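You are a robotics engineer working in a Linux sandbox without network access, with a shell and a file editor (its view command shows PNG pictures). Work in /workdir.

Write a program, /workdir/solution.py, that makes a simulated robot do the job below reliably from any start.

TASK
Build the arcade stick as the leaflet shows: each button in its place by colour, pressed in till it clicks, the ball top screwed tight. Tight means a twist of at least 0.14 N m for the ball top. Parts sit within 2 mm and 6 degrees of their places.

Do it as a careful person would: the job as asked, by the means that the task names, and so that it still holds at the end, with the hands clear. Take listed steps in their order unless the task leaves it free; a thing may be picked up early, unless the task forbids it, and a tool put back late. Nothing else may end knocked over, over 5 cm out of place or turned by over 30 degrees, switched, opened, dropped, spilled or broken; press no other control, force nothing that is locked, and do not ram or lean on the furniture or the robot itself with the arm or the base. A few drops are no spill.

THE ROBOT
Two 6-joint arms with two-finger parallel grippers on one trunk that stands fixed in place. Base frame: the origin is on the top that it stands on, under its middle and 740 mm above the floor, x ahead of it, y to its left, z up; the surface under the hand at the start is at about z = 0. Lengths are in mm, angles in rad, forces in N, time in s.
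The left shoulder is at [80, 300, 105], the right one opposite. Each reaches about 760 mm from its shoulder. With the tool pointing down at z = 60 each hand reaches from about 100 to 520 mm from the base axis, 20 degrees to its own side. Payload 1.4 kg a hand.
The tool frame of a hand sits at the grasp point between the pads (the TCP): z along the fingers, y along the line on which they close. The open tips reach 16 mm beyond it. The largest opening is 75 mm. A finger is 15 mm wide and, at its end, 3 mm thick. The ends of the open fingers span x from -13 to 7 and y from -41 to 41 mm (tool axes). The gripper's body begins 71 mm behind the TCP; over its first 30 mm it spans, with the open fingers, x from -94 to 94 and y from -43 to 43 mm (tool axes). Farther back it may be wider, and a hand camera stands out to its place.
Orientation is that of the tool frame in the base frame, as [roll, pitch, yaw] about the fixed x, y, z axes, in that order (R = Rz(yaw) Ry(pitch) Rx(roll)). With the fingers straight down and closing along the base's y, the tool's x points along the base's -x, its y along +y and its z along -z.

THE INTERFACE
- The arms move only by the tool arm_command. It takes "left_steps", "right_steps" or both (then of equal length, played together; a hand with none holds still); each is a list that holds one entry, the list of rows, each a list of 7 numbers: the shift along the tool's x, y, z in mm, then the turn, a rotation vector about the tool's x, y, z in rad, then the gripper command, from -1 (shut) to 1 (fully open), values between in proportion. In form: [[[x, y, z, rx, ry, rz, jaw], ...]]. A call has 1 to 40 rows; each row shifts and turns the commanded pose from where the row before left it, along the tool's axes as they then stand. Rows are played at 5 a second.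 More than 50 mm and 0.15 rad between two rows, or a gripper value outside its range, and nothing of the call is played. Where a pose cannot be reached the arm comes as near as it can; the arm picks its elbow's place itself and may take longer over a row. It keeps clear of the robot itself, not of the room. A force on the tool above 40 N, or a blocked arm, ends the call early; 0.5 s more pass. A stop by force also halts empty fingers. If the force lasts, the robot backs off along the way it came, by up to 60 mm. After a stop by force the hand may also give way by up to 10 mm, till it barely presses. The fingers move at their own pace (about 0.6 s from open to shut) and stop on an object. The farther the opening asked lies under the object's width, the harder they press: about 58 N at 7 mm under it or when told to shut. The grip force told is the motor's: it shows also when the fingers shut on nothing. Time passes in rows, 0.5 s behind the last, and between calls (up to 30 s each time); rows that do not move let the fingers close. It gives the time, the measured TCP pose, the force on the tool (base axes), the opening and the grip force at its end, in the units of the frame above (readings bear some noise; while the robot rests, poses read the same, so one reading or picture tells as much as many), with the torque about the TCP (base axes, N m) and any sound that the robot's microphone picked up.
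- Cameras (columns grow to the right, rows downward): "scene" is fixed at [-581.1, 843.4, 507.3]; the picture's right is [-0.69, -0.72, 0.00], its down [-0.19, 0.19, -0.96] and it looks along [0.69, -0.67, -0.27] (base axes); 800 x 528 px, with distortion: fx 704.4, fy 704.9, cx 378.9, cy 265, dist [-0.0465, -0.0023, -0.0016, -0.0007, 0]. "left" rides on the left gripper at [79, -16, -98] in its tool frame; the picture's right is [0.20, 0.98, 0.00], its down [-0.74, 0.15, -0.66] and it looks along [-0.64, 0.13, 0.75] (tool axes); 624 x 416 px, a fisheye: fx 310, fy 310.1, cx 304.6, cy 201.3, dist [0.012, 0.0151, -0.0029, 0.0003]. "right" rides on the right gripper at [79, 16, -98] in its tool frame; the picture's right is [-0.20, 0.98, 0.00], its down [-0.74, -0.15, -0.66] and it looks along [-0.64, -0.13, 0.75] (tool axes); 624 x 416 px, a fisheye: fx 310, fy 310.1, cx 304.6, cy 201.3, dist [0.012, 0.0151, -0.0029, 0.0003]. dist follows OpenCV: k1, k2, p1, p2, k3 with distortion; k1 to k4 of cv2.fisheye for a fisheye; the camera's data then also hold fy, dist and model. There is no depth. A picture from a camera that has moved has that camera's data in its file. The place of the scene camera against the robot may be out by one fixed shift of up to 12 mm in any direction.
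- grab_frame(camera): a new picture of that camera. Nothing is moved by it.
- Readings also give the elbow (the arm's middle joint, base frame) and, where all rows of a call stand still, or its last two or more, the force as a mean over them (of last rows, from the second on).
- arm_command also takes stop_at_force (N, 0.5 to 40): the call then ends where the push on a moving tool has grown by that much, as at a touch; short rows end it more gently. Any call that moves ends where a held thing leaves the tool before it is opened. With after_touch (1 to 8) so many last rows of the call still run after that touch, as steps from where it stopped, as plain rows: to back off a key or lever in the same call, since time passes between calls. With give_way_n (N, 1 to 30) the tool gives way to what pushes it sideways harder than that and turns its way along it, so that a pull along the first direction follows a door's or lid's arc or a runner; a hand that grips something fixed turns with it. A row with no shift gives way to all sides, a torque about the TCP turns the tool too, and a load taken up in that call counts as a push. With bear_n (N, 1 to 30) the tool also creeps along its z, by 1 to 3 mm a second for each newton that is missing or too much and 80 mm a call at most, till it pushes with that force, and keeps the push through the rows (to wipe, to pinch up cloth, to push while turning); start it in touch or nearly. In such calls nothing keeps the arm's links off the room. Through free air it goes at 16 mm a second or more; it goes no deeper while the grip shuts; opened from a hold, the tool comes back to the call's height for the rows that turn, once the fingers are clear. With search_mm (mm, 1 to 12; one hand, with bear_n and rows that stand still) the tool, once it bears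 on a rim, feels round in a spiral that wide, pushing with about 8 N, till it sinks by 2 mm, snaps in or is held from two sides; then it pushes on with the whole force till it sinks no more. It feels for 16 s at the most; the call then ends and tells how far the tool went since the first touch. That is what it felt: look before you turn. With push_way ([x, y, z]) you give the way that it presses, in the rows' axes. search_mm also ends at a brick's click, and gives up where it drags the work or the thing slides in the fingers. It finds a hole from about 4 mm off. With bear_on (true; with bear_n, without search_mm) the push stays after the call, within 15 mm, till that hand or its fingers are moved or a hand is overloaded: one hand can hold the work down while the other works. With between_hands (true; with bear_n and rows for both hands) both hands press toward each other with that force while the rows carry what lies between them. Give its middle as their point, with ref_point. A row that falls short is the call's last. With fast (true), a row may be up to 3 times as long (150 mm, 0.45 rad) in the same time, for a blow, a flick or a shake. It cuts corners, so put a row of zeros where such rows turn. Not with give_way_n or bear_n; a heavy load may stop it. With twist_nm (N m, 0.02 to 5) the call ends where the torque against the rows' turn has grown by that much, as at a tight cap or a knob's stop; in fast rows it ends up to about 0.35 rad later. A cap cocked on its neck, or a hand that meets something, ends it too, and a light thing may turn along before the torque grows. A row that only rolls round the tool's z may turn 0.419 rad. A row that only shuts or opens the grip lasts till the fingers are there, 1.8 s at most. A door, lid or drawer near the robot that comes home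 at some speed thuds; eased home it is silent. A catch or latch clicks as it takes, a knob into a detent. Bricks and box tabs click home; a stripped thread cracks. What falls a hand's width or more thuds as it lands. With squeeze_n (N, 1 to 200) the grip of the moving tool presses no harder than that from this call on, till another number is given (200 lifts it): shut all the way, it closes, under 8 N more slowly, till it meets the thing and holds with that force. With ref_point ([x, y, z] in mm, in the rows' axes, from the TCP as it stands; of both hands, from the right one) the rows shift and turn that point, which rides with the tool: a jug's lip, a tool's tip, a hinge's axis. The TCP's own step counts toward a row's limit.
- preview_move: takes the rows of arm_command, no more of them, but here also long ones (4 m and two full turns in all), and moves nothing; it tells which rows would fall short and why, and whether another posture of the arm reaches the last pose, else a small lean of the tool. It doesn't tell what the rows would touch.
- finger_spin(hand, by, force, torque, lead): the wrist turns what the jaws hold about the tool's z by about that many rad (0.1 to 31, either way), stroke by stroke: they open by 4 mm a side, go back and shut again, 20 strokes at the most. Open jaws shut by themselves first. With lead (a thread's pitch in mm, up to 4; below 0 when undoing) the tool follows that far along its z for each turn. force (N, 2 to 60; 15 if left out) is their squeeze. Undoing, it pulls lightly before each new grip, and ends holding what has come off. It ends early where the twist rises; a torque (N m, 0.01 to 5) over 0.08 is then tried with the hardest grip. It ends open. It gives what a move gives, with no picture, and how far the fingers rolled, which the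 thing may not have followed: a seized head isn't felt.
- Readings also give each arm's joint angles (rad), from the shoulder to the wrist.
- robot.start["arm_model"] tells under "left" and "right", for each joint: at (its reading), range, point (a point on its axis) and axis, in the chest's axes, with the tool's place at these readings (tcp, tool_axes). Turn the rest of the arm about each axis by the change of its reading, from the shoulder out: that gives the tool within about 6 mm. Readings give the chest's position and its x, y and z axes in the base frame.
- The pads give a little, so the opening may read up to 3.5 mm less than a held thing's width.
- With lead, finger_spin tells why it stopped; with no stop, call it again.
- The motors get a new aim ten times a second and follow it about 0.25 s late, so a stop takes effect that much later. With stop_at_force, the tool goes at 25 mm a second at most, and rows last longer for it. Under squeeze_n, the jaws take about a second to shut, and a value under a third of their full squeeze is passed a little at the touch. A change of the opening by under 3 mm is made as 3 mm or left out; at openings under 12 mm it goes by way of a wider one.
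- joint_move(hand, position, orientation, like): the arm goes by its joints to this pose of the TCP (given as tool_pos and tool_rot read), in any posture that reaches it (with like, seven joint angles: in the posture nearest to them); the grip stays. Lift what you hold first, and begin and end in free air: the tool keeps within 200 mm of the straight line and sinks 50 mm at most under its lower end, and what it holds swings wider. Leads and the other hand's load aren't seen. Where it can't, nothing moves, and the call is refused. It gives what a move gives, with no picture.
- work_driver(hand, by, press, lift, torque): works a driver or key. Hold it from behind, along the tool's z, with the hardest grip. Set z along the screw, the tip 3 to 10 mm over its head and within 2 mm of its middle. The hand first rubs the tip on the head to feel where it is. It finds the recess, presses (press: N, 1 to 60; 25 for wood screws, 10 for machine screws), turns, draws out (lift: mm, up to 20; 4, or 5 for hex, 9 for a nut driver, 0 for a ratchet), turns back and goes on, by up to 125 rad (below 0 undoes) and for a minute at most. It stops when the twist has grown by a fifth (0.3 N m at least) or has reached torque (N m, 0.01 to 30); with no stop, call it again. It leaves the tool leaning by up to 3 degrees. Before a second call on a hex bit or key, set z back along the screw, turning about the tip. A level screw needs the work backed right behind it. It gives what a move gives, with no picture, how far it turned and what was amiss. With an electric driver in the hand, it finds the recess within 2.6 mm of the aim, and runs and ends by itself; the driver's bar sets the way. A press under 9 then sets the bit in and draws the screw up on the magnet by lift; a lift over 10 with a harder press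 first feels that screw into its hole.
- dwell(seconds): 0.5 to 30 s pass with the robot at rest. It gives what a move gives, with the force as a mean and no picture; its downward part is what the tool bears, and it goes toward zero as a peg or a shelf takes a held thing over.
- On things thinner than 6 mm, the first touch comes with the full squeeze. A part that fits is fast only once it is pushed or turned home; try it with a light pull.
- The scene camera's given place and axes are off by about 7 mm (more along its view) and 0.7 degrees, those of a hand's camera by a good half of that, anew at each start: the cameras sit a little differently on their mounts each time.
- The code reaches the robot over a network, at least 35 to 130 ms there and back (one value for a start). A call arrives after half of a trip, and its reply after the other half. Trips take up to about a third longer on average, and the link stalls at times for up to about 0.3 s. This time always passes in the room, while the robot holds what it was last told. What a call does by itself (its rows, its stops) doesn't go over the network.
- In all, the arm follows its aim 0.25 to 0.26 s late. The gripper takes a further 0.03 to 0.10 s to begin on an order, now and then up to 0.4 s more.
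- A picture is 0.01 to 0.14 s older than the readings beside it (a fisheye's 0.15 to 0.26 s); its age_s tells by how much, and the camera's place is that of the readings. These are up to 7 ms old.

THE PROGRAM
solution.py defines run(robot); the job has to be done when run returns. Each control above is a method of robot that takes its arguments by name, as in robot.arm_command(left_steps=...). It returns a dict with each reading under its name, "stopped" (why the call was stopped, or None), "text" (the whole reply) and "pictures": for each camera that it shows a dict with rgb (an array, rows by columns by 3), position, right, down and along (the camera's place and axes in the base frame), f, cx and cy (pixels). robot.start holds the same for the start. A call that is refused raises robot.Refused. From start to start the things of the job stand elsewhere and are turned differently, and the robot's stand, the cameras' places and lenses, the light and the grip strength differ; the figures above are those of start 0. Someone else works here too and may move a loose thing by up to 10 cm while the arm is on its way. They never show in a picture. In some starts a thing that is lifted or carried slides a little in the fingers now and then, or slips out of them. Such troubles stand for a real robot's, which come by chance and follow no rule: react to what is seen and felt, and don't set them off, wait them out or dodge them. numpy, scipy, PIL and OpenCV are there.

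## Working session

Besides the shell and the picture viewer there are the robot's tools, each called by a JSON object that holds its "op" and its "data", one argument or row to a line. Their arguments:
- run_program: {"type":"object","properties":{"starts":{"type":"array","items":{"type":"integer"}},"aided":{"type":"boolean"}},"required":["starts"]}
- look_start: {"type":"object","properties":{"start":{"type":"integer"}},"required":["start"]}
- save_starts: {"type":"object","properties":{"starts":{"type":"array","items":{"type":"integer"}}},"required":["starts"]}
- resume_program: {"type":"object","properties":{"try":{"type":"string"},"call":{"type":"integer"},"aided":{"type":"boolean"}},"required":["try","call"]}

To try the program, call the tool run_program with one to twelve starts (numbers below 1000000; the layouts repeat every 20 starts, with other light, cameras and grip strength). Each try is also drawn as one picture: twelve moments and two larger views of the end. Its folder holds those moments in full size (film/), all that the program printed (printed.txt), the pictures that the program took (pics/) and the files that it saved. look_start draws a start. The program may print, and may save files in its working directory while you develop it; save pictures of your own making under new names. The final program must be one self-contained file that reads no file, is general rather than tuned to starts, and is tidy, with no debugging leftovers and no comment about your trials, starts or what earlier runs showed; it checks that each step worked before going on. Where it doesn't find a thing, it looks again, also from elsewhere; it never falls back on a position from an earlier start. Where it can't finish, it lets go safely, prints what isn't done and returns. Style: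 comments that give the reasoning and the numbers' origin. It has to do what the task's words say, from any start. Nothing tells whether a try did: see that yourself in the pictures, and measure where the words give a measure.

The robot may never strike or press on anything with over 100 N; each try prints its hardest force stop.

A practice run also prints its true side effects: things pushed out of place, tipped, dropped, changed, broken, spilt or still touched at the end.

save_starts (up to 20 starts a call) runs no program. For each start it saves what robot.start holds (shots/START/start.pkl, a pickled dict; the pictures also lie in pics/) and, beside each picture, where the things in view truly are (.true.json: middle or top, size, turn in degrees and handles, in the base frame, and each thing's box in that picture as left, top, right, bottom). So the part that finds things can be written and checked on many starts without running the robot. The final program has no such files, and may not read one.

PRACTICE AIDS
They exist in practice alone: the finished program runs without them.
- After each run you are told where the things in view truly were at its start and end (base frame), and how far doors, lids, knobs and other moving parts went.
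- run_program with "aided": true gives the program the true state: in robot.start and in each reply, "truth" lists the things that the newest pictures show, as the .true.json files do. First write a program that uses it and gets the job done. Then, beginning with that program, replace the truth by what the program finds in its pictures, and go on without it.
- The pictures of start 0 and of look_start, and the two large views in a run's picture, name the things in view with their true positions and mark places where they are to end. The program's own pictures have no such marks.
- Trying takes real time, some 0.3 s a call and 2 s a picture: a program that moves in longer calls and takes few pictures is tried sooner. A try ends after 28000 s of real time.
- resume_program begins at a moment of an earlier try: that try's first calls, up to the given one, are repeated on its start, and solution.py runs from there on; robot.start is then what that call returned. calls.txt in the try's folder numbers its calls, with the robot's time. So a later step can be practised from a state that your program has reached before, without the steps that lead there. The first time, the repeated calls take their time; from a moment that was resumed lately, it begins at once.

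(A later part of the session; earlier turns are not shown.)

```bash
cd /workdir; cat src/50_shapes.py src/60_bench.py
```

```text
# --------------------------------------------------------------------------------------------------
# The parts. All are turned shapes: a pose's z is the part's axis, its origin the part's middle.
# --------------------------------------------------------------------------------------------------
class Shape:
    """A solid turned from a profile of (radius, height) pairs, listed from the foot up.

    Each of `mouths` is the rim of a bore or groove: its radius, its height and the way (1 is up) it faces.
    The fingers take it `grip` mm above its middle, and their tips reach `overlap` mm beyond that.
    `window` is the radius of a bore so short that one can see through it.
    """

    def __init__(self, profile, mouths, grip, overlap, window=None):
        profile = np.array(profile, float)
        self.mouths, self.grip, self.overlap, self.window = mouths, grip, overlap, window
        self.height, self.radius = profile[-1, 1], profile[:, 0].max()
        self.radii, self.levels = profile[:, 0], profile[:, 1] - self.height / 2
        self.foot = -self.height / 2 * UP
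        slopes = unit(np.diff(profile, axis=0))
        self.normals = np.vstack([[0, -1], slopes[:, ::-1] * [1, -1], [0, 1]])  # of the faces: outward, up

    def holds(self, points, margin=0.0):
        """Which points, in the part's axes, lie inside it (grown by the margin)."""
        radii, levels = norm(points[..., :2], axis=-1), points[..., 2]
        solid = (np.abs(levels) < self.height / 2 + margin) & (radii < np.interp(levels, self.levels, self.radii) + margin)
        return solid & (radii > self.window - margin) if self.window else solid

    def rings(self, count):
        return self.radii[:, None, None] * circle(count) + self.levels[:, None, None] * UP

    def contour(self, eye, outer=False):
        """Points, tangents and outward sides of the edges seen from an eye in the part's axes."""
        out = circle(int(3.5 * self.radius) + 12)
        rings = self.rings(len(out))
        normals = self.normals[:, :1, None] * out + self.normals[:, 1:, None] * UP
        rim = (np.sum(normals[:-1] * (eye - rings), -1) > 0) != (np.sum(normals[1:] * (eye - rings), -1) > 0)
        points, facing = [rings[rim]], [(normals[:-1] + normals[1:])[rim]]
        tangents = [np.broadcast_to(np.cross(UP, out), rings.shape)[rim]]
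        for k, (outward, upward) in enumerate(self.normals[1:-1]):  # where the sight grazes a face
            grazing = (self.radii[k] - upward * (eye[2] - self.levels[k]) / max(outward, 1e-6)) / norm(eye[:2])
            for turn in np.arccos(grazing) * np.array([1, -1]) if abs(grazing) < 1 else ():
                side = level(np.arctan2(eye[1], eye[0]) + turn)
                a, b = self.radii[k:k + 2, None] * side + self.levels[k:k + 2, None] * UP
                line = np.linspace(a, b, 2 * int(norm(b - a) / 1.6 + 0.5) + 1)[1::2]
                points.append(line)
                tangents.append(np.tile(unit(b - a), (len(line), 1)))
                facing.append(np.tile(outward * side + upward * UP, (len(line), 1)))
        for radius, height, way in self.mouths:
            if self.window or (eye[2] - height + self.height / 2) * way > 0.15 * norm(eye):
                points.append(radius * out + (height - self.height / 2) * UP)
                tangents.append(np.cross(UP, out))
                facing.append(-out)
        points, tangents, facing = np.vstack(points), np.vstack(tangents), np.vstack(facing)
        sight = points[:, None] + np.arange(-35 if outer else 1, 36, 1.5)[:, None] * unit(eye - points)[:, None]
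        seen = ~self.holds(sight, -0.15).any(1)
        return points[seen], tangents[seen], facing[seen]

    def foot_depth(self, axis):
        """How far the lowest point lies below the middle, with the axis pointing this way."""
        return np.max(self.radii * norm(axis[:2]) - self.levels * axis[2])


def button_shape(size):
    """A snap-in button for a hole of this radius: lead-in, body, flange and cap, as seen in close-ups."""
    return Shape([(size - 1.85, 0), (size - 0.3, 3.8), (size - 0.3, 24.3), (size + 1.4, 24.31), (size + 1.4, 26.6),
                  (size + 0.3, 27.8), (size - 2.9, 27.81), (size - 2.9, 30.3), (size - 4.1, 31.5), (3, 32.3)],
                 [(size - 2.25, 27.85, 1)], grip=9.5, overlap=8)


def tube_shape(outer, inner, length, **hold):
    return Shape([(outer, 0), (outer, length)], [(inner, length, 1), (inner, 0, -1)], **hold)


BIG_BUTTON, SMALL_BUTTON = button_shape(15.0), button_shape(12.0)
SLEEVE = tube_shape(6.25, 5.8, 25.3, grip=5, overlap=8)
WASHER = tube_shape(18.9, 7.0, 1.6, grip=0, overlap=8, window=7.0)
BALL = Shape([17.35 * np.r_[np.sin(a), 1 - np.cos(a)] for a in np.linspace(0, np.pi, 19)], [], grip=0, overlap=13)

# Directions about 12 degrees apart all over the sphere (a Fibonacci spiral), straight up first.
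RISES = np.linspace(1, -1, 300)
DIRECTIONS = level(2.39996 * np.arange(300)) * np.sqrt(1 - RISES ** 2)[:, None] + RISES[:, None] * UP
# A part at rest stands, lies or is upside down, give or take a lean on the mat's edge.
STANDING, LYING, UPSIDE_DOWN = RISES > 0.87, np.abs(RISES) < 0.25, RISES < -0.87
RESTS = {BIG_BUTTON: STANDING | LYING | UPSIDE_DOWN, SMALL_BUTTON: STANDING | LYING | UPSIDE_DOWN,
         SLEEVE: (RISES == 1) | LYING & (RISES > 0), WASHER: STANDING, BALL: RISES == 1}


# The bounds of a colour's hue (degrees), saturation and brightness.
Tone = namedtuple("Tone", "hue saturation brightness", defaults=[(0.3, 9)])
ANY_HUE, GREENS, BLUES = (0, 360), (100, 195), (190, 245)
GREY = (0, 0.15)  # a camera's colour cast stays under this saturation, and the palest green of the table over it


def tinted(view, tones):
    """The pixels that have one of these colours."""
    hue, saturation, brightness = view.tones
    return np.any([((hue - tone.hue[0]) % 360 <= tone.hue[1] - tone.hue[0])
                   & (tone.saturation[0] <= saturation) & (saturation <= tone.saturation[1])
                   & (tone.brightness[0] <= brightness) & (brightness <= tone.brightness[1])
                   for tone in tones], 0).astype(np.uint8)


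class Kind:
    """A kind of part: its shape and its colours."""

    def __init__(self, name, shape, *tones):
        self.name, self.shape, self.tones = name, shape, tones
        self.coloured = tones[0].saturation != GREY
        self.squeeze = 20 if shape in (SLEEVE, WASHER) else 200  # N: these two are thin
        # Its pose when it is offered to its seat. The washer is tipped; it passes the sleeve at up to 0.36 rad.
        self.offered = frame(rot(-0.25 * Y * (shape is WASHER))) @ frame(place=-shape.foot)

    def contrast(self, inside, outside):
        """High across an edge that has this kind's colour inside and the grey panel or its print outside."""
        hue, _, brightness = self.tones[0]
        if self.coloured:
            way = np.cos(np.radians(np.mean(hue) - np.array([0, 120, 240])))
        else:
            way = np.full(3, 1 if brightness[0] > 0 else -1)
        return differing(inside, outside) * ((inside - outside) @ way > 0)

    def mask(self, view):
        return tinted(view, self.tones)


TEAL = Kind("teal button", BIG_BUTTON, Tone((168, 194), (0.45, 1)))
YELLOW = Kind("yellow button", BIG_BUTTON, Tone((38, 68), (0.45, 1)))
RED = Kind("red button", BIG_BUTTON, Tone((-20, 12), (0.45, 1)))
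PURPLE = Kind("purple button", BIG_BUTTON, Tone((246, 300), (0.3, 1)))
BALL_TOP = Kind("ball top", BALL, Tone((13, 37), (0.5, 1)))
# The colourless parts mirror the blue of the mat where they stand on it.
WHITE = Kind("white button", SMALL_BUTTON, Tone(ANY_HUE, GREY, (0.7, 9)), Tone(BLUES, (0, 0.3), (0.7, 9)))
SHAFT_SLEEVE = Kind("shaft sleeve", SLEEVE, Tone(ANY_HUE, GREY, (0, 0.7)), Tone(BLUES, (0, 0.5), (0, 0.7)))
DUST_WASHER = Kind("dust washer", WASHER, Tone(ANY_HUE, GREY, (0, 1)), Tone(BLUES, (0, 0.3), (0, 1)))
KINDS = [TEAL, YELLOW, RED, PURPLE, BALL_TOP, DUST_WASHER, WHITE, SHAFT_SLEEVE]


class Sighting:
    """The pose of a part at rest on `floor` that best explains the edges round a rough place in one picture.

    Every way to rest is tried at every shift up to `play` cells across the view, and the best few are refined.
    `match` tells how much of its outline and of its colour is there: about 1.6 for the real thing.
    """

    def __init__(self, view, kind, place, floor, play, hidden):
        self.view, self.shape, self.hidden = view, kind.shape, hidden
        eye, middle = view.pose[:3, 3], view.project(place)
        self.scale = view.focal[0] / norm(place - eye)  # px a mm
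        poses = [inv(view.pose) @ frame(tilt_to(axis), view.on_level(middle, floor + self.shape.foot_depth(axis)))
                 for axis in DIRECTIONS[RESTS[self.shape]]]
        best = max(map(self.refine, self.search(poses, middle, play)), key=lambda fit: fit.score)
        pose = view.pose @ best.pose

        inside = silhouette(view, apply(pose, self.shape.rings(16)))
        around = cv2.dilate(inside, np.ones((11, 11))) > cv2.dilate(inside, np.ones((5, 5)))
        fill, spill = (cv2.mean(kind.mask(view), np.uint8(zone > hidden))[0] for zone in (inside, around))
        outline = Fit(view, lambda placed: self.edges(placed, outer=True), best.pose, [0.3] * 3 + [0.01] * 3, (2,))
        self.match = outline.share + fill - spill

        # Its size tells the distance to a quarter pixel of its radius if the whole outline is seen. The floor
        # tells it to about 1.5 mm, unless the part rests on something else.
        axis = pose[:3, 2]
        height = min(map(self.shape.foot_depth, (axis, UP if abs(axis[2]) > 0.7 else X)))
        change = view.on_level(view.project(pose[:3, 3]), floor + height) - pose[:3, 3]
        doubt = norm(place - eye) * 0.25 / (self.scale * self.shape.radius * max(outline.share, 0.1) ** 2)
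        self.pose = shifted(pose, change * doubt ** 2 / (doubt ** 2 + 1.5 ** 2 + 0.05 * change @ change))

    def edges(self, pose, outer=False):
        points, tangents, facing = self.shape.contour(inv(pose)[:3, 3], outer)
        pixels = self.view.lens(apply(pose, points))
        use = self.view.inside(pixels) & ~covered(self.hidden, pixels)
        return points[use], tangents[use], facing[use], differing

    def search(self, poses, middle, play):
        """The best few of the poses, each shifted to where its outline lies on the most edges."""
        view, half = self.view, play + 32
        cell = max(self.scale * self.shape.radius / 16, 1.0)
        span = np.arange(-half, half + 1) * cell
        grid = middle + np.stack(np.meshgrid(span, span), -1)
        patch = sample(cv2.GaussianBlur(view.rgb, (0, 0), 0.4 * cell), grid)
        down, right = np.gradient(patch, axis=(0, 1))
        slopes = np.array([norm(right * c + down * s, axis=-1) for c, s, _ in circle(24)[:12]])
        slopes = np.maximum(slopes - np.roll(slopes, 6, 0), 0)
        gain = slopes / (slopes + 8) - 0.3
        windows = np.lib.stride_tricks.sliding_window_view(gain, (2 * play + 1,) * 2, (1, 2))
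        ranked = []
        for pose in poses:
            points, tangents, _, _ = self.edges(pose)
            pixels = view.lens(apply(pose, points))
            along = view.lens(apply(pose, points + 0.1 * tangents)) - pixels
            bins = np.round(np.arctan2(along[:, 1], along[:, 0]) * 12 / np.pi + 6).astype(int) % 12
            columns, rows = np.clip(np.round((pixels - middle) / cell).astype(int) + 32, 0, 64).T
            scores = windows[bins, rows, columns].sum(0)
            shift = (np.array(cv2.minMaxLoc(scores)[3]) - play) * cell
            ray = view.rays(middle + shift) @ view.pose[:3, :3]
            ranked.append((scores.max(), frame(rot(np.cross(unit(pose[:3, 3]), ray))) @ pose))
        best = []
        for _, pose in sorted(ranked, key=lambda entry: -entry[0]):
            if len(best) < 4 and all(angle_between(pose[:3, 2], other[:3, 2]) > 0.3 for other in best):
                best.append(pose)
        return best

    def refine(self, pose):
        fit = Fit(self.view, self.edges, pose, [4, 4, 4, 0.15, 0.15, 0.01], (5, 4, 3, 2, 2, 2))
        tilt = angle_between((self.view.pose @ fit.pose)[:3, 2], UP)
        fit.score = fit.found * (1 - 0.4 / max(fit.share, 0.01)) - 10 * np.sin(2 * tilt) ** 2  # few parts lean
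        return fit


def outline_fit(view, kind, pose, spread, reaches, contrast=None, starts=()):
    """Fit a part's outer outline near a pose in tool axes, which may be off by `spread` mm along its own axes.

    The fit is also begun from each of `starts`, steps from that pose, in case the part has moved farther.
    """
    mount = inv(view.tool) @ view.pose
    # A finger hides something of what lies between the pads only from a camera that is on its outer side.
    hidden = finger_mask(view, 1, [np.sign(mount[1, 3])] if abs(mount[1, 3]) > view.opening / 2 + 5 else [])

    def edges(placed):
        points, tangents, facing = kind.shape.contour(inv(placed)[:3, 3], outer=True)
        use = ~covered(hidden, view.lens(apply(placed, points)))
        use &= np.abs(apply(mount @ placed, points)[:, 1]) < view.opening / 2  # the rest sinks into the pads
        return points[use], tangents[use], facing[use], contrast or kind.contrast

    # The washer is held at two points of its rim, and swings about the line between them.
    guess, swing = inv(mount) @ pose, (0.03, 0.3, 0.003) if kind.shape is WASHER else (0.003,) * 3
    fits = [Fit(view, edges, guess, [*spread, *swing], reaches, guess @ twist(step)) for step in (np.zeros(6), *starts)]
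    fit = max(fits, key=lambda fit: fit.share + 0.2 * (fit is fits[0]))
    fit.held = mount @ fit.pose
    return fit
# --------------------------------------------------------------------------------------------------
# The bench: where the loose parts lie, and what the hands have to keep clear of
# --------------------------------------------------------------------------------------------------
# The kit's mat lies centred under the case. Sizes as measured on plan views.
MAT_HALF, MAT_HEIGHT = np.array([140.0, 320.0]), 4.0
PEGS, PEG_HEIGHT = np.array([[-50.0, 190, 0], [20, -190, 0]]), 13.0    # for the sleeve and the ball
RACK, RACK_HEIGHT = np.array([-105.0, 220, 0]), 11.0                   # two ribs that bear the washer
SHAFT_HEIGHT, THREAD_LENGTH = 35.0, 9.5                                # the thread is its thinner top end
ARM_FOOT, FOOT_PLATE_HALF = np.array([60.0, 300.0]), (42, 110)         # of either arm, in the base frame
LEAFLET_HALF_WIDTH, LEAFLET_HALF_DEPTH, LEAFLET_LEAN = 210.0, 96.0, 0.35  # it stands like a tent


def bare(view):
    """The pixels that show the green table or the blue mat."""
    ground = tinted(view, [Tone(GREENS, (GREY[1], 1), (0, 9)), Tone(BLUES, (0.3, 1), (0, 9))])
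    return (ground > TEAL.mask(view) | SHAFT_SLEEVE.mask(view)).astype(np.uint8)


def gap(*excesses):
    """The signed distance from a body, given how far a point lies beyond each of its faces."""
    excess = np.stack(np.broadcast_arrays(*excesses))
    return norm(np.maximum(excess, 0), axis=0) + np.minimum(excess.max(0), 0)


class Part:
    """A loose part: its pose, the height it rests on, and the view that shows it best."""

    def __init__(self, kind, place, floor, view, doubt):
        self.kind, self.pose, self.floor, self.view, self.doubt = kind, frame(place=place), floor, view, doubt
        self.match = None  # of its sighting, once it is measured

    @property
    def place(self):
        return self.pose[:3, 3]

    @property
    def sure(self):
        """Nothing else has the coloured parts' colours, but shadows and corners may look like the others."""
        return self.match > (0.9 if self.kind.coloured else 1.2)


class Bench:
    def __init__(self):
        self.case, self.parts = Case(), []
        self.leaflet = None                  # its axes start in the middle of its front foot
        self.table = None                    # its middle and half size; there may be a wall at any side
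        self.clutter = np.zeros((0, 3))      # points on things that are no part of the job
        self.spots = np.zeros((0, 3))        # flat places to set a part down on
        self.ball_axis = UP                  # the ball top comes with its bore down

    def floor(self, points):
        """The height of the panel, mat or table under the points."""
        off = np.abs(apply(inv(self.case.pose), points)[..., :2])
        return np.select([np.all(off < PANEL_HALF, -1), np.all(off < MAT_HALF, -1)], [PANEL_HEIGHT, MAT_HEIGHT])

    def support(self, place, shape):
        """The height that a part rests on beside the case; over the mat's edge it leans, and sinks by degrees."""
        beyond = np.max(np.abs(apply(inv(self.case.pose), place)[:2]) - MAT_HALF)
        return np.interp(beyond, [-2, shape.radius - 3, shape.radius], [MAT_HEIGHT, MAT_HEIGHT / 2, 0])

    def blobs(self, view):
        """Patches with a part's colour and about its size that lie on the table, the mat or the panel."""
        hidden, ground, eye = finger_mask(view), bare(view), view.pose[:3, 3]
        top = OUTLINE[0] + 3 * OUTLINE[1]
        box = silhouette(view, apply(self.case.pose, [top, top - (PANEL_HEIGHT - MAT_HEIGHT) * UP]))
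        for kind in KINDS:
            mask = (kind.mask(view) > (hidden if kind.coloured else hidden | box)).astype(np.uint8)
            mask = cv2.morphologyEx(mask, cv2.MORPH_OPEN, cv2.getStructuringElement(cv2.MORPH_ELLIPSE, (5, 5)))
            for outline in cv2.findContours(mask, cv2.RETR_EXTERNAL, cv2.CHAIN_APPROX_NONE)[0]:
                outline = outline[:, 0]
                middle = outline.mean(0)
                floor = float(self.floor(view.on_level(middle, PANEL_HEIGHT)))
                if floor < PANEL_HEIGHT:
                    floor = self.support(view.on_level(middle, (MAT_HEIGHT + kind.shape.height) / 2), kind.shape)
                if kind is DUST_WASHER and norm((view.on_level(middle, RACK_HEIGHT) - apply(self.case.pose, RACK))[:2]) < 12:
                    floor = RACK_HEIGHT
                place = view.on_level(middle, floor + kind.shape.height / 2)
                distance = norm(place - eye)
                across = (view.rays(outline) @ tilt_to(eye - place))[:, :2] * distance
                # Blur takes a pixel or two off each side of a patch.
                width, length = np.sort(cv2.minAreaRect(across.astype(np.float32))[1]) + 3 * distance / view.focal[0]
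                if not (distance < 480 and 1.2 < width / kind.shape.radius < 3.6
                        and 1.5 * kind.shape.radius < length < 1.5 * np.hypot(2 * kind.shape.radius, kind.shape.height)):
                    continue
                around = outline + 4 * unit(outline - middle)
                cut_off = np.mean(covered(hidden, around) | ~view.inside(around))
                if floor == PANEL_HEIGHT:
                    seats = apply(self.case.pose, HOLES[list(self.case.filled)])
                    loose = kind.coloured and np.all(norm(seats - view.on_level(middle, PANEL_HEIGHT + 4), axis=1) > 12)
                else:
                    loose = np.mean(covered(ground, around)) > 0.25
                plate = np.all(np.abs(np.abs(place[:2]) - ARM_FOOT) < FOOT_PLATE_HALF)
                if loose and cut_off < (0.35 if kind.coloured else 0.1) and self.inset(place) > 12 and not plate:
                    yield Part(kind, place, floor, view, distance * (1 + 4 * cut_off))

    def notice(self, view):
        """Bring the list of loose parts up to date with a picture."""
        ground = bare(view)

        def gone(part):
            pixels = view.project(part.place + np.vstack([4 * circle(4), 11 * circle(10)]))
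            return norm(part.place - view.pose[:3, 3]) < 400 and np.all(view.inside(pixels) & covered(ground, pixels))

        def ghost(part):
            """The dark or pale side of another part, which lies on the same line of sight."""
            sight = unit(part.place - part.view.pose[:3, 3])
            return not part.kind.coloured and any(
                norm(np.cross(other.place - part.place, sight)) < other.kind.shape.radius + 3
                for other in self.parts if KINDS.index(other.kind) < KINDS.index(part.kind))

        self.parts = [part for part in self.parts if not gone(part)]
        for blob in self.blobs(view):
            same = [part for part in self.parts if part.kind is blob.kind and norm(part.place - blob.place) < 25]
            if all(blob.doubt < 0.9 * part.doubt for part in same) and not ghost(blob):
                if blob.kind.coloured or self.measure(blob):
                    self.parts = [part for part in self.parts if part not in same] + [blob]
        self.parts = [part for part in self.parts if not ghost(part)]

    def map_out(self, views):
        """Find the leaflet, other things and the free places in a plan view made of all the pictures."""
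        shown, free, pale, gaudy = np.zeros((4, *PLAN.shape[:2]), np.float32)
        for view in views:
            pixels = view.project(PLAN)
            seen = view.inside(pixels) & ~covered(finger_mask(view), pixels) & (norm(PLAN - view.pose[:3, 3], axis=-1) < 520)
            _, saturation, brightness = view.tones
            shown += seen
            free += seen & covered(bare(view), pixels)
            pale += seen & covered((saturation < 0.25) & (brightness > 0.8) & (bare(view) == 0), pixels)
            gaudy += seen & covered((saturation > 0.4) & (bare(view) == 0), pixels)
        free, pale, gaudy = np.array([free, pale, gaudy]) / np.maximum(shown, 1)

        # The leaflet's foot is a line with paper behind it, and bare table before it and beyond its ends.
        patch = PLAN[:60, :200] - PLAN[30, 100]
        guesses = []
        for turn in np.radians(np.arange(-14, 15)):
            x, y, _ = np.moveaxis(patch @ rot(turn * UP), -1, 0)
            paper = (x >= 0) & (np.abs(y) < LEAFLET_HALF_WIDTH)
            pattern = (2.0 * paper - 1) * (np.abs(x) < 12) * (np.abs(y) < LEAFLET_HALF_WIDTH + 30)
            _, score, _, (j, i) = cv2.minMaxLoc(cv2.matchTemplate(pale - free, pattern.astype(np.float32), cv2.TM_CCORR))
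            guesses.append((score, turn, i, j))
        _, turn, i, j = max(guesses)
        self.leaflet = frame(rot(turn * UP), PLAN[i + 30, j + 100])

        def wide(cells, radius):
            return cv2.distanceTransform(cells.astype(np.uint8), cv2.DIST_L2, 3) * PLAN_CELL > radius

        self.clutter = PLAN[::8, ::8][~wide(~wide(gaudy > 0.7, 24), 24)[::8, ::8]]
        floors = self.floor(PLAN)
        flat = wide((free > 0.3) & (floors == 0), 32) | wide((free > 0.3) & (floors == MAT_HEIGHT), 32)
        self.spots = (PLAN + floors[..., None] * UP)[::12, ::12][flat[::12, ::12]]
        table = PLAN[wide(free > 0.5, 10)][:, :2]
        self.table = (table.max(0) + table.min(0)) / 2, np.ptp(table, axis=0) / 2 + 10

    def measure(self, part, play=24):
        """Find how a part lies from its outline in its view; tells whether it was there."""
        hidden = finger_mask(part.view)
        if part.floor < PANEL_HEIGHT:
            hidden |= silhouette(part.view, apply(self.case.pose, OUTLINE[0]))
        sighting = Sighting(part.view, part.kind, part.place, part.floor, play, hidden)
        part.match = sighting.match
        if part.sure:
            axis = self.ball_axis if part.kind is BALL_TOP else sighting.pose[:3, 2]
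            # The least true lean, on the mat's edge, is 7 degrees, and the sleeve would topple there.
            upright = angle_between(axis, UP) < (0.5 if part.kind is SHAFT_SLEEVE else 0.09)
            part.pose = frame(tilt_to(UP if upright else axis), sighting.pose[:3, 3])
        return part.sure

    def inset(self, points):
        """How far each point lies inside the table's far edge and its sides."""
        middle, half = self.table
        return np.minimum(middle[0] + half[0] - points[..., 0], half[1] - np.abs(points[..., 1] - middle[1]))

    def clearance(self, points, skip=None):
        """How far each point is from the nearest thing that stands about, but for what is at the place `skip`."""
        kit = self.case.pose
        # Upright cylinders as x, y, radius and top: first the camera pole and the arms' feet.
        posts = [(0, 0, 50, 900), (*ARM_FOOT, 68, 200), (*ARM_FOOT * [1, -1], 68, 200),
                 (*apply(kit, RACK)[:2], 16, RACK_HEIGHT), (*apply(kit, SHAFT)[:2], 10, PANEL_HEIGHT + SHAFT_HEIGHT)]
        posts += [(*peg[:2], 4, PEG_HEIGHT) for peg in apply(kit, PEGS)]
        posts += [(*point[:2], 14, 45) for point in self.clutter]
        posts += [(*part.place[:2], max(part.kind.shape.radius, 10) + 2, part.floor + part.kind.shape.height + 2)
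                  for part in self.parts]
        posts = np.array([post for post in posts if skip is None or norm(post[:2] - skip[:2]) > 12])
        apart = norm(points[..., None, :2] - posts[:, :2], axis=-1)
        x, y, z = np.moveaxis(apply(inv(self.leaflet), points), -1, 0)
        face = (np.abs(x - LEAFLET_HALF_DEPTH) - LEAFLET_HALF_DEPTH) * np.cos(LEAFLET_LEAN) + z * np.sin(LEAFLET_LEAN)
        return np.min([gap(apart - posts[:, 2], points[..., 2:] - posts[:, 3]).min(-1),
                       gap(face, np.abs(y) - LEAFLET_HALF_WIDTH), self.inset(points)], 0)

    def headroom(self, points):
        """How far each point is from the table, the mat and the case."""
        x, y, _ = np.moveaxis(np.abs(apply(inv(self.case.pose), points)), -1, 0)
        z = points[..., 2]
        return np.min([z, gap(x - MAT_HALF[0], y - MAT_HALF[1], z - MAT_HEIGHT),
                       gap(x - PANEL_HALF[0], y - PANEL_HALF[1], z - PANEL_HEIGHT)], 0)
```

```bash
cd /workdir; cat src/70_hand.py
```

```text
# --------------------------------------------------------------------------------------------------
# A hand at the bench: choosing its poses, moving clear of things, and steering what it holds by sight
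# --------------------------------------------------------------------------------------------------
HOVER = 32.0           # over a grasp: the fingertips are then well above the tallest part
TRAVEL_HEIGHT = 145.0  # of the TCP: a button hanging 33 mm under it passes over the shaft
PARKING_TURN = 0.3     # outward; farther, and the right wrist comes near the wall
TOUCH = 5.0            # N; a part that slides in freely raises the force read by 3 N at most
SPARE_OPENING = 15.0   # the jaws open this much wider than the part that they are to take
TIP = np.array([-2.5, 0.0, 15.5])  # the middle of the fingertips in tool axes
TIP_CORNERS = np.array([[x, y, z] for x, z in ((-10, 13.3), (5.1, 16.3)) for y in (-1, 1)])

TURNS = np.array([frame(rot(heading * UP)) for heading in np.radians(np.arange(0, 360, 15))])
PITCHES = np.array([frame(rot(pitch * Y) @ DOWNWARD) for pitch in np.arange(-3.1, 3.15, 0.1)])
# Every way to hold a turned part, in its axes: the jaws close across its axis, at any turn and pitch.
HOLDS = (TURNS[:, None] @ PITCHES).reshape(-1, 4, 4)

WAY = ((0, 5), (4, 4), (4, 0), (-5, 0), (-4, -6), (0, -11))
Plan = namedtuple("Plan", "cost hand part axis tool direct")


def carried(tools, points):
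    """Where points given in tool axes are, at each of many tool poses."""
    return points @ np.swapaxes(tools[:, :3, :3], 1, 2) + tools[:, None, :3, 3]


def above_floor(tools, opening, height):
    """The tool poses, each raised as far as it takes for its fingertips to stay at this height or above."""
    lowest = carried(tools, TIP_CORNERS * [1, opening / 2, 1])[..., 2].min(1)
    tools = tools.copy()
    tools[:, 2, 3] += np.maximum(height - lowest, 0)
    return tools


def withdrawn(tool, length):
    """The pose from which the fingers come down on this one without moving across their pads."""
    return shifted(tool, length * unit(UP - tool[2, 1] * tool[:3, 1]))


def gripped(pose):
    """A part's pose in tool axes once the jaws have centred and squared it; its y is the tool's."""
    axis = unit(pose[:3, 2] * [1, 0, 1])
    return frame(np.c_[np.cross(Y, axis), Y, axis], pose[:3, 3] * [1, 0, 1])


class Hand(Arm):
    def __init__(self, robot, name, bench):
        super().__init__(robot, name)
        self.bench = bench
        self.kind = None              # of the part in the fingers
        self.taken = self.held = None  # its pose in tool axes when it was gripped, and when it was last seen
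        self.case_error = np.eye(4)   # how the case lay off its known pose when this hand last saw it
        self.failed = []              # poses that came to nothing
        self.parked = False

    # ---- choosing poses

    def clearance(self, tools, opening, skip=None):
        """How near the hand and its load come to anything, at each tool pose."""
        edges = (([6, 3.5, 15.5], [6, 8, -12], 4), ([6, 12, -23], [6, 27, -59], 4),
                 ([-10, 3.5, 15.5], [-67, 6, -53], 8), ([-12, 8, -12], [-30, 18, -56], 4))
        finger = np.vstack([np.linspace(*edge) for edge in edges]) + opening / 2 * Y
        body = np.vstack([50 * circle(16), 25 * circle(8), 55 * circle(8) - 100 * UP]) + [-44, 0, -71]
        camera = self.mount[:3, 3] + 22 * DIRECTIONS[::20]
        load = apply(self.held, self.kind.shape.rings(6)[[0, -1]]) if self.kind else []
        points = np.vstack([finger, finger * [1, -1, 1], body, camera, *load])
        placed = carried(tools, points)
        # The fingertips and the load are meant to come close to what is under them.
        grace = 12.0 * (norm(points[:, [0, 2]] - TIP[[0, 2]], axis=1) < 30)[:, None] * UP
        hand = np.minimum(self.bench.clearance(placed, skip), self.bench.headroom(placed + grace)).min(1)
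        # The sideways wrist joint's motor does not roll with the hand; it stands out by 95 mm along its axis.
        motor = 60 * level(np.pi + self.solve(tools)[:, 5]) - WRIST_TO_TCP
        return np.minimum(hand, self.bench.clearance(carried(tools, motor[:, None]))[:, 0] - 40)

    def rate(self, tools, opening, skip, rise):
        """A cost for working at each tool pose and up to `rise` above it; infinite where it cannot be done."""
        room = np.minimum(self.room(tools), self.room(frame(place=rise * UP) @ tools))
        # A plan made with empty fingers keeps a reserve, for the part is never held quite as planned.
        least_room, least_clear = (0.0, -1) if self.kind else (0.05, 1.5)
        clear, reached = np.full(len(tools), -np.inf), room > least_room
        if reached.any():
            clear[reached] = self.clearance(tools[reached], opening, skip)
        # The wrist is soft: the fingers give way sideways under a push unless they are right below it.
        slant = norm((tools[:, :3, :3] @ unit(WRIST_TO_TCP))[:, :2], axis=1)
        cost = 4 * np.maximum(1 - clear / 12, 0) ** 2 + np.maximum(1 - room / 0.2, 0) ** 2 + 3 * slant ** 2
        cost += 0.1 * self.solve(tools)[:, 5] ** 2
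        for pose in self.failed:
            cost += 3 * self.alike(tools, pose, 25, 0.45)
        return np.where(clear > least_clear, cost, np.inf)

    @staticmethod
    def alike(tools, pose, distance, angle):
        return ((norm(tools[..., :3, 3] - pose[:3, 3], axis=-1) < distance)
                & (np.sum(tools[..., :3, :3] * pose[:3, :3], (-2, -1)) > 1 + 2 * np.cos(angle)))

    def placing(self, kind, held, seat):
        """The cost and the tool pose for offering a part, held so, to its seat on the case."""
        foot = apply(self.bench.case.pose @ self.case_error, seat)
        tools = frame(place=foot) @ TURNS @ kind.offered @ inv(held)
        cost = self.rate(tools, 2 * kind.shape.radius + 8, foot, 12)
        rise = unit(apply(tools[0], self.mount[:3, 3]) - foot)[2]
        cost += (1 - rise) ** 2 if rise > 0.3 else np.inf  # the camera has to look down on the panel
        if kind is BALL_TOP:  # it has to be turned there, by 30 degrees either way at least
            cost = np.mean([np.roll(cost, k) for k in range(-2, 3)], 0)
        return cost.min(), tools[cost.argmin()]

    def plan(self, part, seat):
        """The best way to take a part: so that it can go straight to its seat, or else just to move it."""
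        shape, axis = part.kind.shape, part.pose[:3, 2]
        opening, lying = 2 * shape.radius + SPARE_OPENING, abs(axis[2]) < 0.7
        # For a low part the tips feel for the ground, whose height the arm knows to 2 mm only.
        ground = self.bench.floor(part.place)
        lowest = ground + np.clip(part.floor + shape.foot_depth(axis) - ground - 8, -2.5, 2.5)
        best, placings = Plan(np.inf, self, part, axis, None, False), {}
        for axis in (axis, -axis) if shape is SLEEVE and lying else (axis,):  # the sleeve's ends are alike
            pose = frame(tilt_to(axis) @ rot(lying * np.arctan2(axis[1], axis[0]) * UP), part.place)
            # The jaws square a lying part that they meet a little askew.
            grips = [frame(rot(skew * UP) @ pose[:3, :3], apply(pose, shape.grip * UP))
                     for skew in ((0, 0.25, -0.25) if lying else (0,))]
            tools = np.vstack([grip @ HOLDS @ frame(place=shape.overlap * UP - TIP) for grip in grips])
            tools = tools[(tools[:, 2, 2] < -0.55) & (np.abs(tools[:, 2, 1]) < (0.1 if lying else 0.4))]
            tools = above_floor(tools, opening, lowest)
            costs = self.rate(tools, opening, part.place, HOVER)
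            costs += 5 * tools[:, 2, 1] ** 2 + 40 * (tools[:, :3, 1] @ axis) ** 2
            costs += 0.6 * ~self.alike(tools, self.tool, 60, 0.09)  # no change of mind for a small gain
            for k in np.argsort(costs):
                if costs[k] >= best.cost:
                    break
                held = gripped(inv(tools[k]) @ pose)
                pitch = round(np.arctan2(held[0, 2], held[2, 2]), 2)
                if pitch not in placings:
                    placings[pitch] = 1.5 * self.placing(part.kind, held, seat)[0]
                # Setting it down to take it anew is a detour, the longer the less upright it gets on the way.
                detour = 7 + 2 * held[2, 2] + (not lying) * 3
                cost = costs[k] + min(placings[pitch], detour)
                if cost < best.cost:
                    best = Plan(cost, self, part, axis, tools[k], placings[pitch] < detour)
        return best

    # ---- moving

    def lifted(self, tool):
        """The posture over a pose at travelling height, leaning outward as far as the wrist's range demands."""
        across, place = level(self.solve(tool)[0] + np.pi / 2), np.r_[tool[:2, 3], max(tool[2, 3], TRAVEL_HEIGHT)]
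        leaning = [frame(rot(-lean * across) @ tool[:3, :3], place) for lean in np.arange(0, 1.2, 0.05)]
        return max(map(self.motors_for, leaning), key=lambda motors: min(self.slack(motors), 0.08))

    @staticmethod
    def folded(turn):
        """A posture with the hand drawn in and 250 mm up, above everything but the leaflet."""
        return np.array([turn, 0.0, 1.3, 1.45, 0.0, 0.0])

    def route(self, end):
        """Postures that lead up and over to a high one: straight, or drawn in if something is in the way."""
        start = self.lifted(self.tool)
        if self.bench.table is None:  # nothing is known yet, and the hands are where they started
            return [start, self.folded(start[0]), end]
        inward = [self.folded(self.side * min(self.side * motors[0], PARKING_TURN)) for motors in (start, end)]
        tried = []
        for route in ([start, end], [start, self.folded(start[0]), self.folded(end[0]), end], [start, *inward, end]):
            passed = [self.true_tool(motors) for a, b in zip(route, route[1:]) for motors in np.linspace(a, b, 20)]
            clear = self.clearance(np.array(passed), max(self.jaw, self.opening))
            if clear.min() > min(14, clear[0] - 2, clear[-1] - 2):
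                return route
            tried.append((clear.min(), route))
        return max(tried, key=lambda entry: entry[0])[1]

    def travel(self, tool):
        near = self.alike(frame(tool[:3, :3], np.r_[tool[:2, 3], self.tool[2, 3]]), self.tool, 12, 0.25)
        self.parked = False
        self.settle(tool, [] if near else self.route(self.lifted(tool)))

    def park(self):
        """Wait to the side, out of the other arm's way."""
        if not self.parked:
            self.play(self.spaced(self.route(self.folded(PARKING_TURN * self.side))))
            self.parked = True

    def survey(self, turns, nod=0.0):
        """Views straight down from 300 mm, as the arm swings from the middle of the table to its own side."""
        for turn in turns:
            posture = np.array([self.side * turn, 0.08 - nod / 2, 1.35 + 1.5 * nod, 1.48, 0.35 * self.side, -1.4 * self.side])
            if self.tool[2, 3] < 180:
                self.play(self.spaced(self.route(self.folded(posture[0]))))
            self.jaw, self.parked = 0, False  # shut fingers hide less
            self.play(self.spaced([posture] * 3))
            self.take_reading()
            yield self.look()

    # ---- holding and steering

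    def pick_up(self, kind, pose):
        """Shut the jaws on a part that lies at this pose in tool axes, and lift it."""
        low, wide = self.tool, self.jaw
        self.kind, self.held = kind, gripped(pose)
        try:
            self.set_jaw(0, kind.squeeze)
            self.check_grip()
            self.slide(shifted(low, HOVER * UP))
            self.check_grip()
        except Trouble:  # a poor hold would not last the way, so the part goes back where it lay
            if self.loaded:
                self.slide(low)
            self.release(wide - self.opening)
            self.slide(withdrawn(low, HOVER))
            raise
        # The pads may have pushed it along the floor. That is the one way left open, since one picture
        # tells little along the line of sight.
        lying = abs((self.tool @ pose)[2, 2]) < 0.7
        self.taken = self.held
        self.taken = self.held = self.find_held(self.look(), UP if lying else X, differing)

    def find_held(self, view, way, contrast=None):
        """The held part's pose in tool axes, if it has moved mainly this way (in its own axes) since it was taken."""
        spread, starts = np.maximum(3 * way, 0.25), [np.r_[shift * way, 0, 0, 0] for shift in (-8, -4, 4, 8)]
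        if self.kind in (DUST_WASHER, BALL_TOP):  # wide and plain enough for their size to tell the distance
            spread = (3, 0.25, 3)
        if self.kind is DUST_WASHER:
            starts += [np.r_[0, 0, 0, swing * Y] for swing in (-0.6, -0.3, 0.3, 0.6)]
        return outline_fit(view, self.kind, self.taken, spread, (5, 4, 3, 2, 2), contrast, starts).held

    @property
    def loaded(self):
        return self.opening > 3 and self.reading("grasp_force") > 5

    def check_grip(self):
        # The pads give by up to 3.5 mm, and a button held by its body is 3 mm thinner than its flange.
        if not -5 < self.opening - 2 * self.kind.shape.radius < 2:
            raise Trouble(f"the jaws stand at {self.opening:.0f} mm")

    def release(self, spare):
        self.set_jaw(self.opening + spare)
        self.kind = self.held = None

    def find_case(self, view):
        """The case's pose as it appears to this hand here, the arm's errors included."""
        case, hidden = self.bench.case, finger_mask(view)
        if self.kind:
            hidden |= silhouette(view, apply(view.tool @ self.held, 1.15 * self.kind.shape.rings(16)))
        fit = case.follow(view, case.pose @ self.case_error, 0.003, hidden) or case.search(view)
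        if not fit:
            raise Trouble("the panel is not to be seen")
        self.case_error = twist(step_between(case.pose, fit.case) * [1, 1, 1, 0, 0, 1])
        return fit.case

    def locate(self):
        """From a new picture: the case's pose, and the held part's pose in case axes."""
        self.check_grip()
        view = self.look()
        # Its weight or a touch may have slid it down or up between the pads.
        end_on = abs(unit(apply(inv(self.taken), self.mount[:3, 3]))[2]) > 0.85  # then that cannot be seen
        self.held = self.find_held(view, X if end_on else UP)
        case = self.find_case(view)
        return case, inv(case) @ view.tool @ self.held

    def foot(self):
        return apply(self.locate()[1], self.kind.shape.foot)

    def steer(self, spot, tolerance):
        """Set the held part as it is to be offered, its foot at a spot in case axes; returns where the foot is."""
        for attempt in range(8):
            case, part = self.locate()
            foot = apply(part, self.kind.shape.foot)
            if attempt == 7 or attempt and norm((foot - spot) * [1, 1, 0.3]) < tolerance * (1 + 0.15 * attempt):
                return foot
            move = frame(tilt_to((part @ inv(self.kind.offered))[:3, 2]).T, spot) @ frame(place=-foot)
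            self.settle(case @ move @ inv(case) @ self.tool)

    def lower(self, drops, sway=0.0):
        """Go down by each of these lengths in turn, as long as nothing bears the held part; tells if all went."""
        idle = self.push
        for k, drop in enumerate(drops):
            self.slide(shifted(self.tool, -drop * UP), *((0.6, sway) if k and sway else (2.5,)))
            if self.push - idle > TOUCH:
                return False
        return True

    def offer(self, seat, enters, spacing):
        """Steer the held part over its seat and lower it by `enters`, which tells whether it went in.

        The picture tells least along the camera's line of sight. A part that stands on the rim is at a known
        height, which settles that; if it still does not go in, places `spacing` mm apart are tried round it.
        """
        along = unit((inv(self.bench.case.pose) @ self.tool)[:3, 0] * [1, 1, 0])
        for ahead, aside in ((0, 0), (0, 0), (1, 0), (-1, 0), (0, 1), (0, -1), (2, 0), (-2, 0)):
            foot = self.steer(seat + 5 * UP + spacing * (ahead * along + aside * np.cross(UP, along)), spacing / 3)
            top = self.tool
            if enters(foot[2] - seat[2]):
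                return
            case, part = self.locate()
            sight = unit(self.held[:3, 3] - self.mount[:3, 3])
            sunk = np.clip(seat[2] - apply(part, self.kind.shape.foot)[2] - 0.5, -5, 5)
            self.taken = shifted(self.held, sight * sunk / (self.tool[2, :3] @ sight))
            self.slide(top)
        raise Trouble("it does not go into its place")

    def work_over(self, seat, ledge):
        """Lower the tipped washer over the shaft's end, and past the sleeve's top at the height `ledge`.

        Its hole is only 1.5 mm wider than the sleeve, too little for the arm. So its low side is brought down
        well clear of the sleeve and then drawn against it, which centres the hole.
        """
        for height in (0, 1.3, -1.3, 0):
            foot = self.steer(seat + 6 * UP, 0.7)
            top, idle = self.tool, self.push
            downhill = unit((top @ self.held)[:3, 2] * [1, 1, 0])
            rim = shifted(top, (ledge + height - foot[2]) * UP)
            for out, up in WAY:
                self.slide(shifted(rim, out * downhill + up * UP), 2)
                if self.push - idle > TOUCH:
                    break
            else:
                return
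            self.slide(top, 4)
        raise Trouble("it does not pass the sleeve")

    def wind_back(self, arc, squeeze):
        """Swing the open jaws back to the first of an arc's postures, and grip."""
        self.play(self.spaced(arc[np.argmin(norm(arc - self.aim, axis=1))::-1], 45))
        self.set_jaw(0, squeeze)

    def run_down(self, arc):
        """Turn what is between the jaws through an arc; tells whether a rising twist ended that early."""
        self.wind_back(arc, 35)  # the pads then bear 0.4 N m before they slip and walk off
        stopped = self.send(arc, twist_nm=0.2)
        self.release(SPARE_OPENING)
        return bool(stopped)

    def tighten(self, arc, torque):
        """Turn on in small steps till the twist reads this much at rest; tells whether it came to that."""
        self.wind_back(arc, 200)
        for motors in np.linspace(arc[:-1], arc[1:], 2, endpoint=False, axis=1).reshape(-1, 6)[1:]:
            self.play([motors])
            tight = self.reading("moment")[2] >= torque
            if tight:
                break
        self.release(SPARE_OPENING)
        return tight
```

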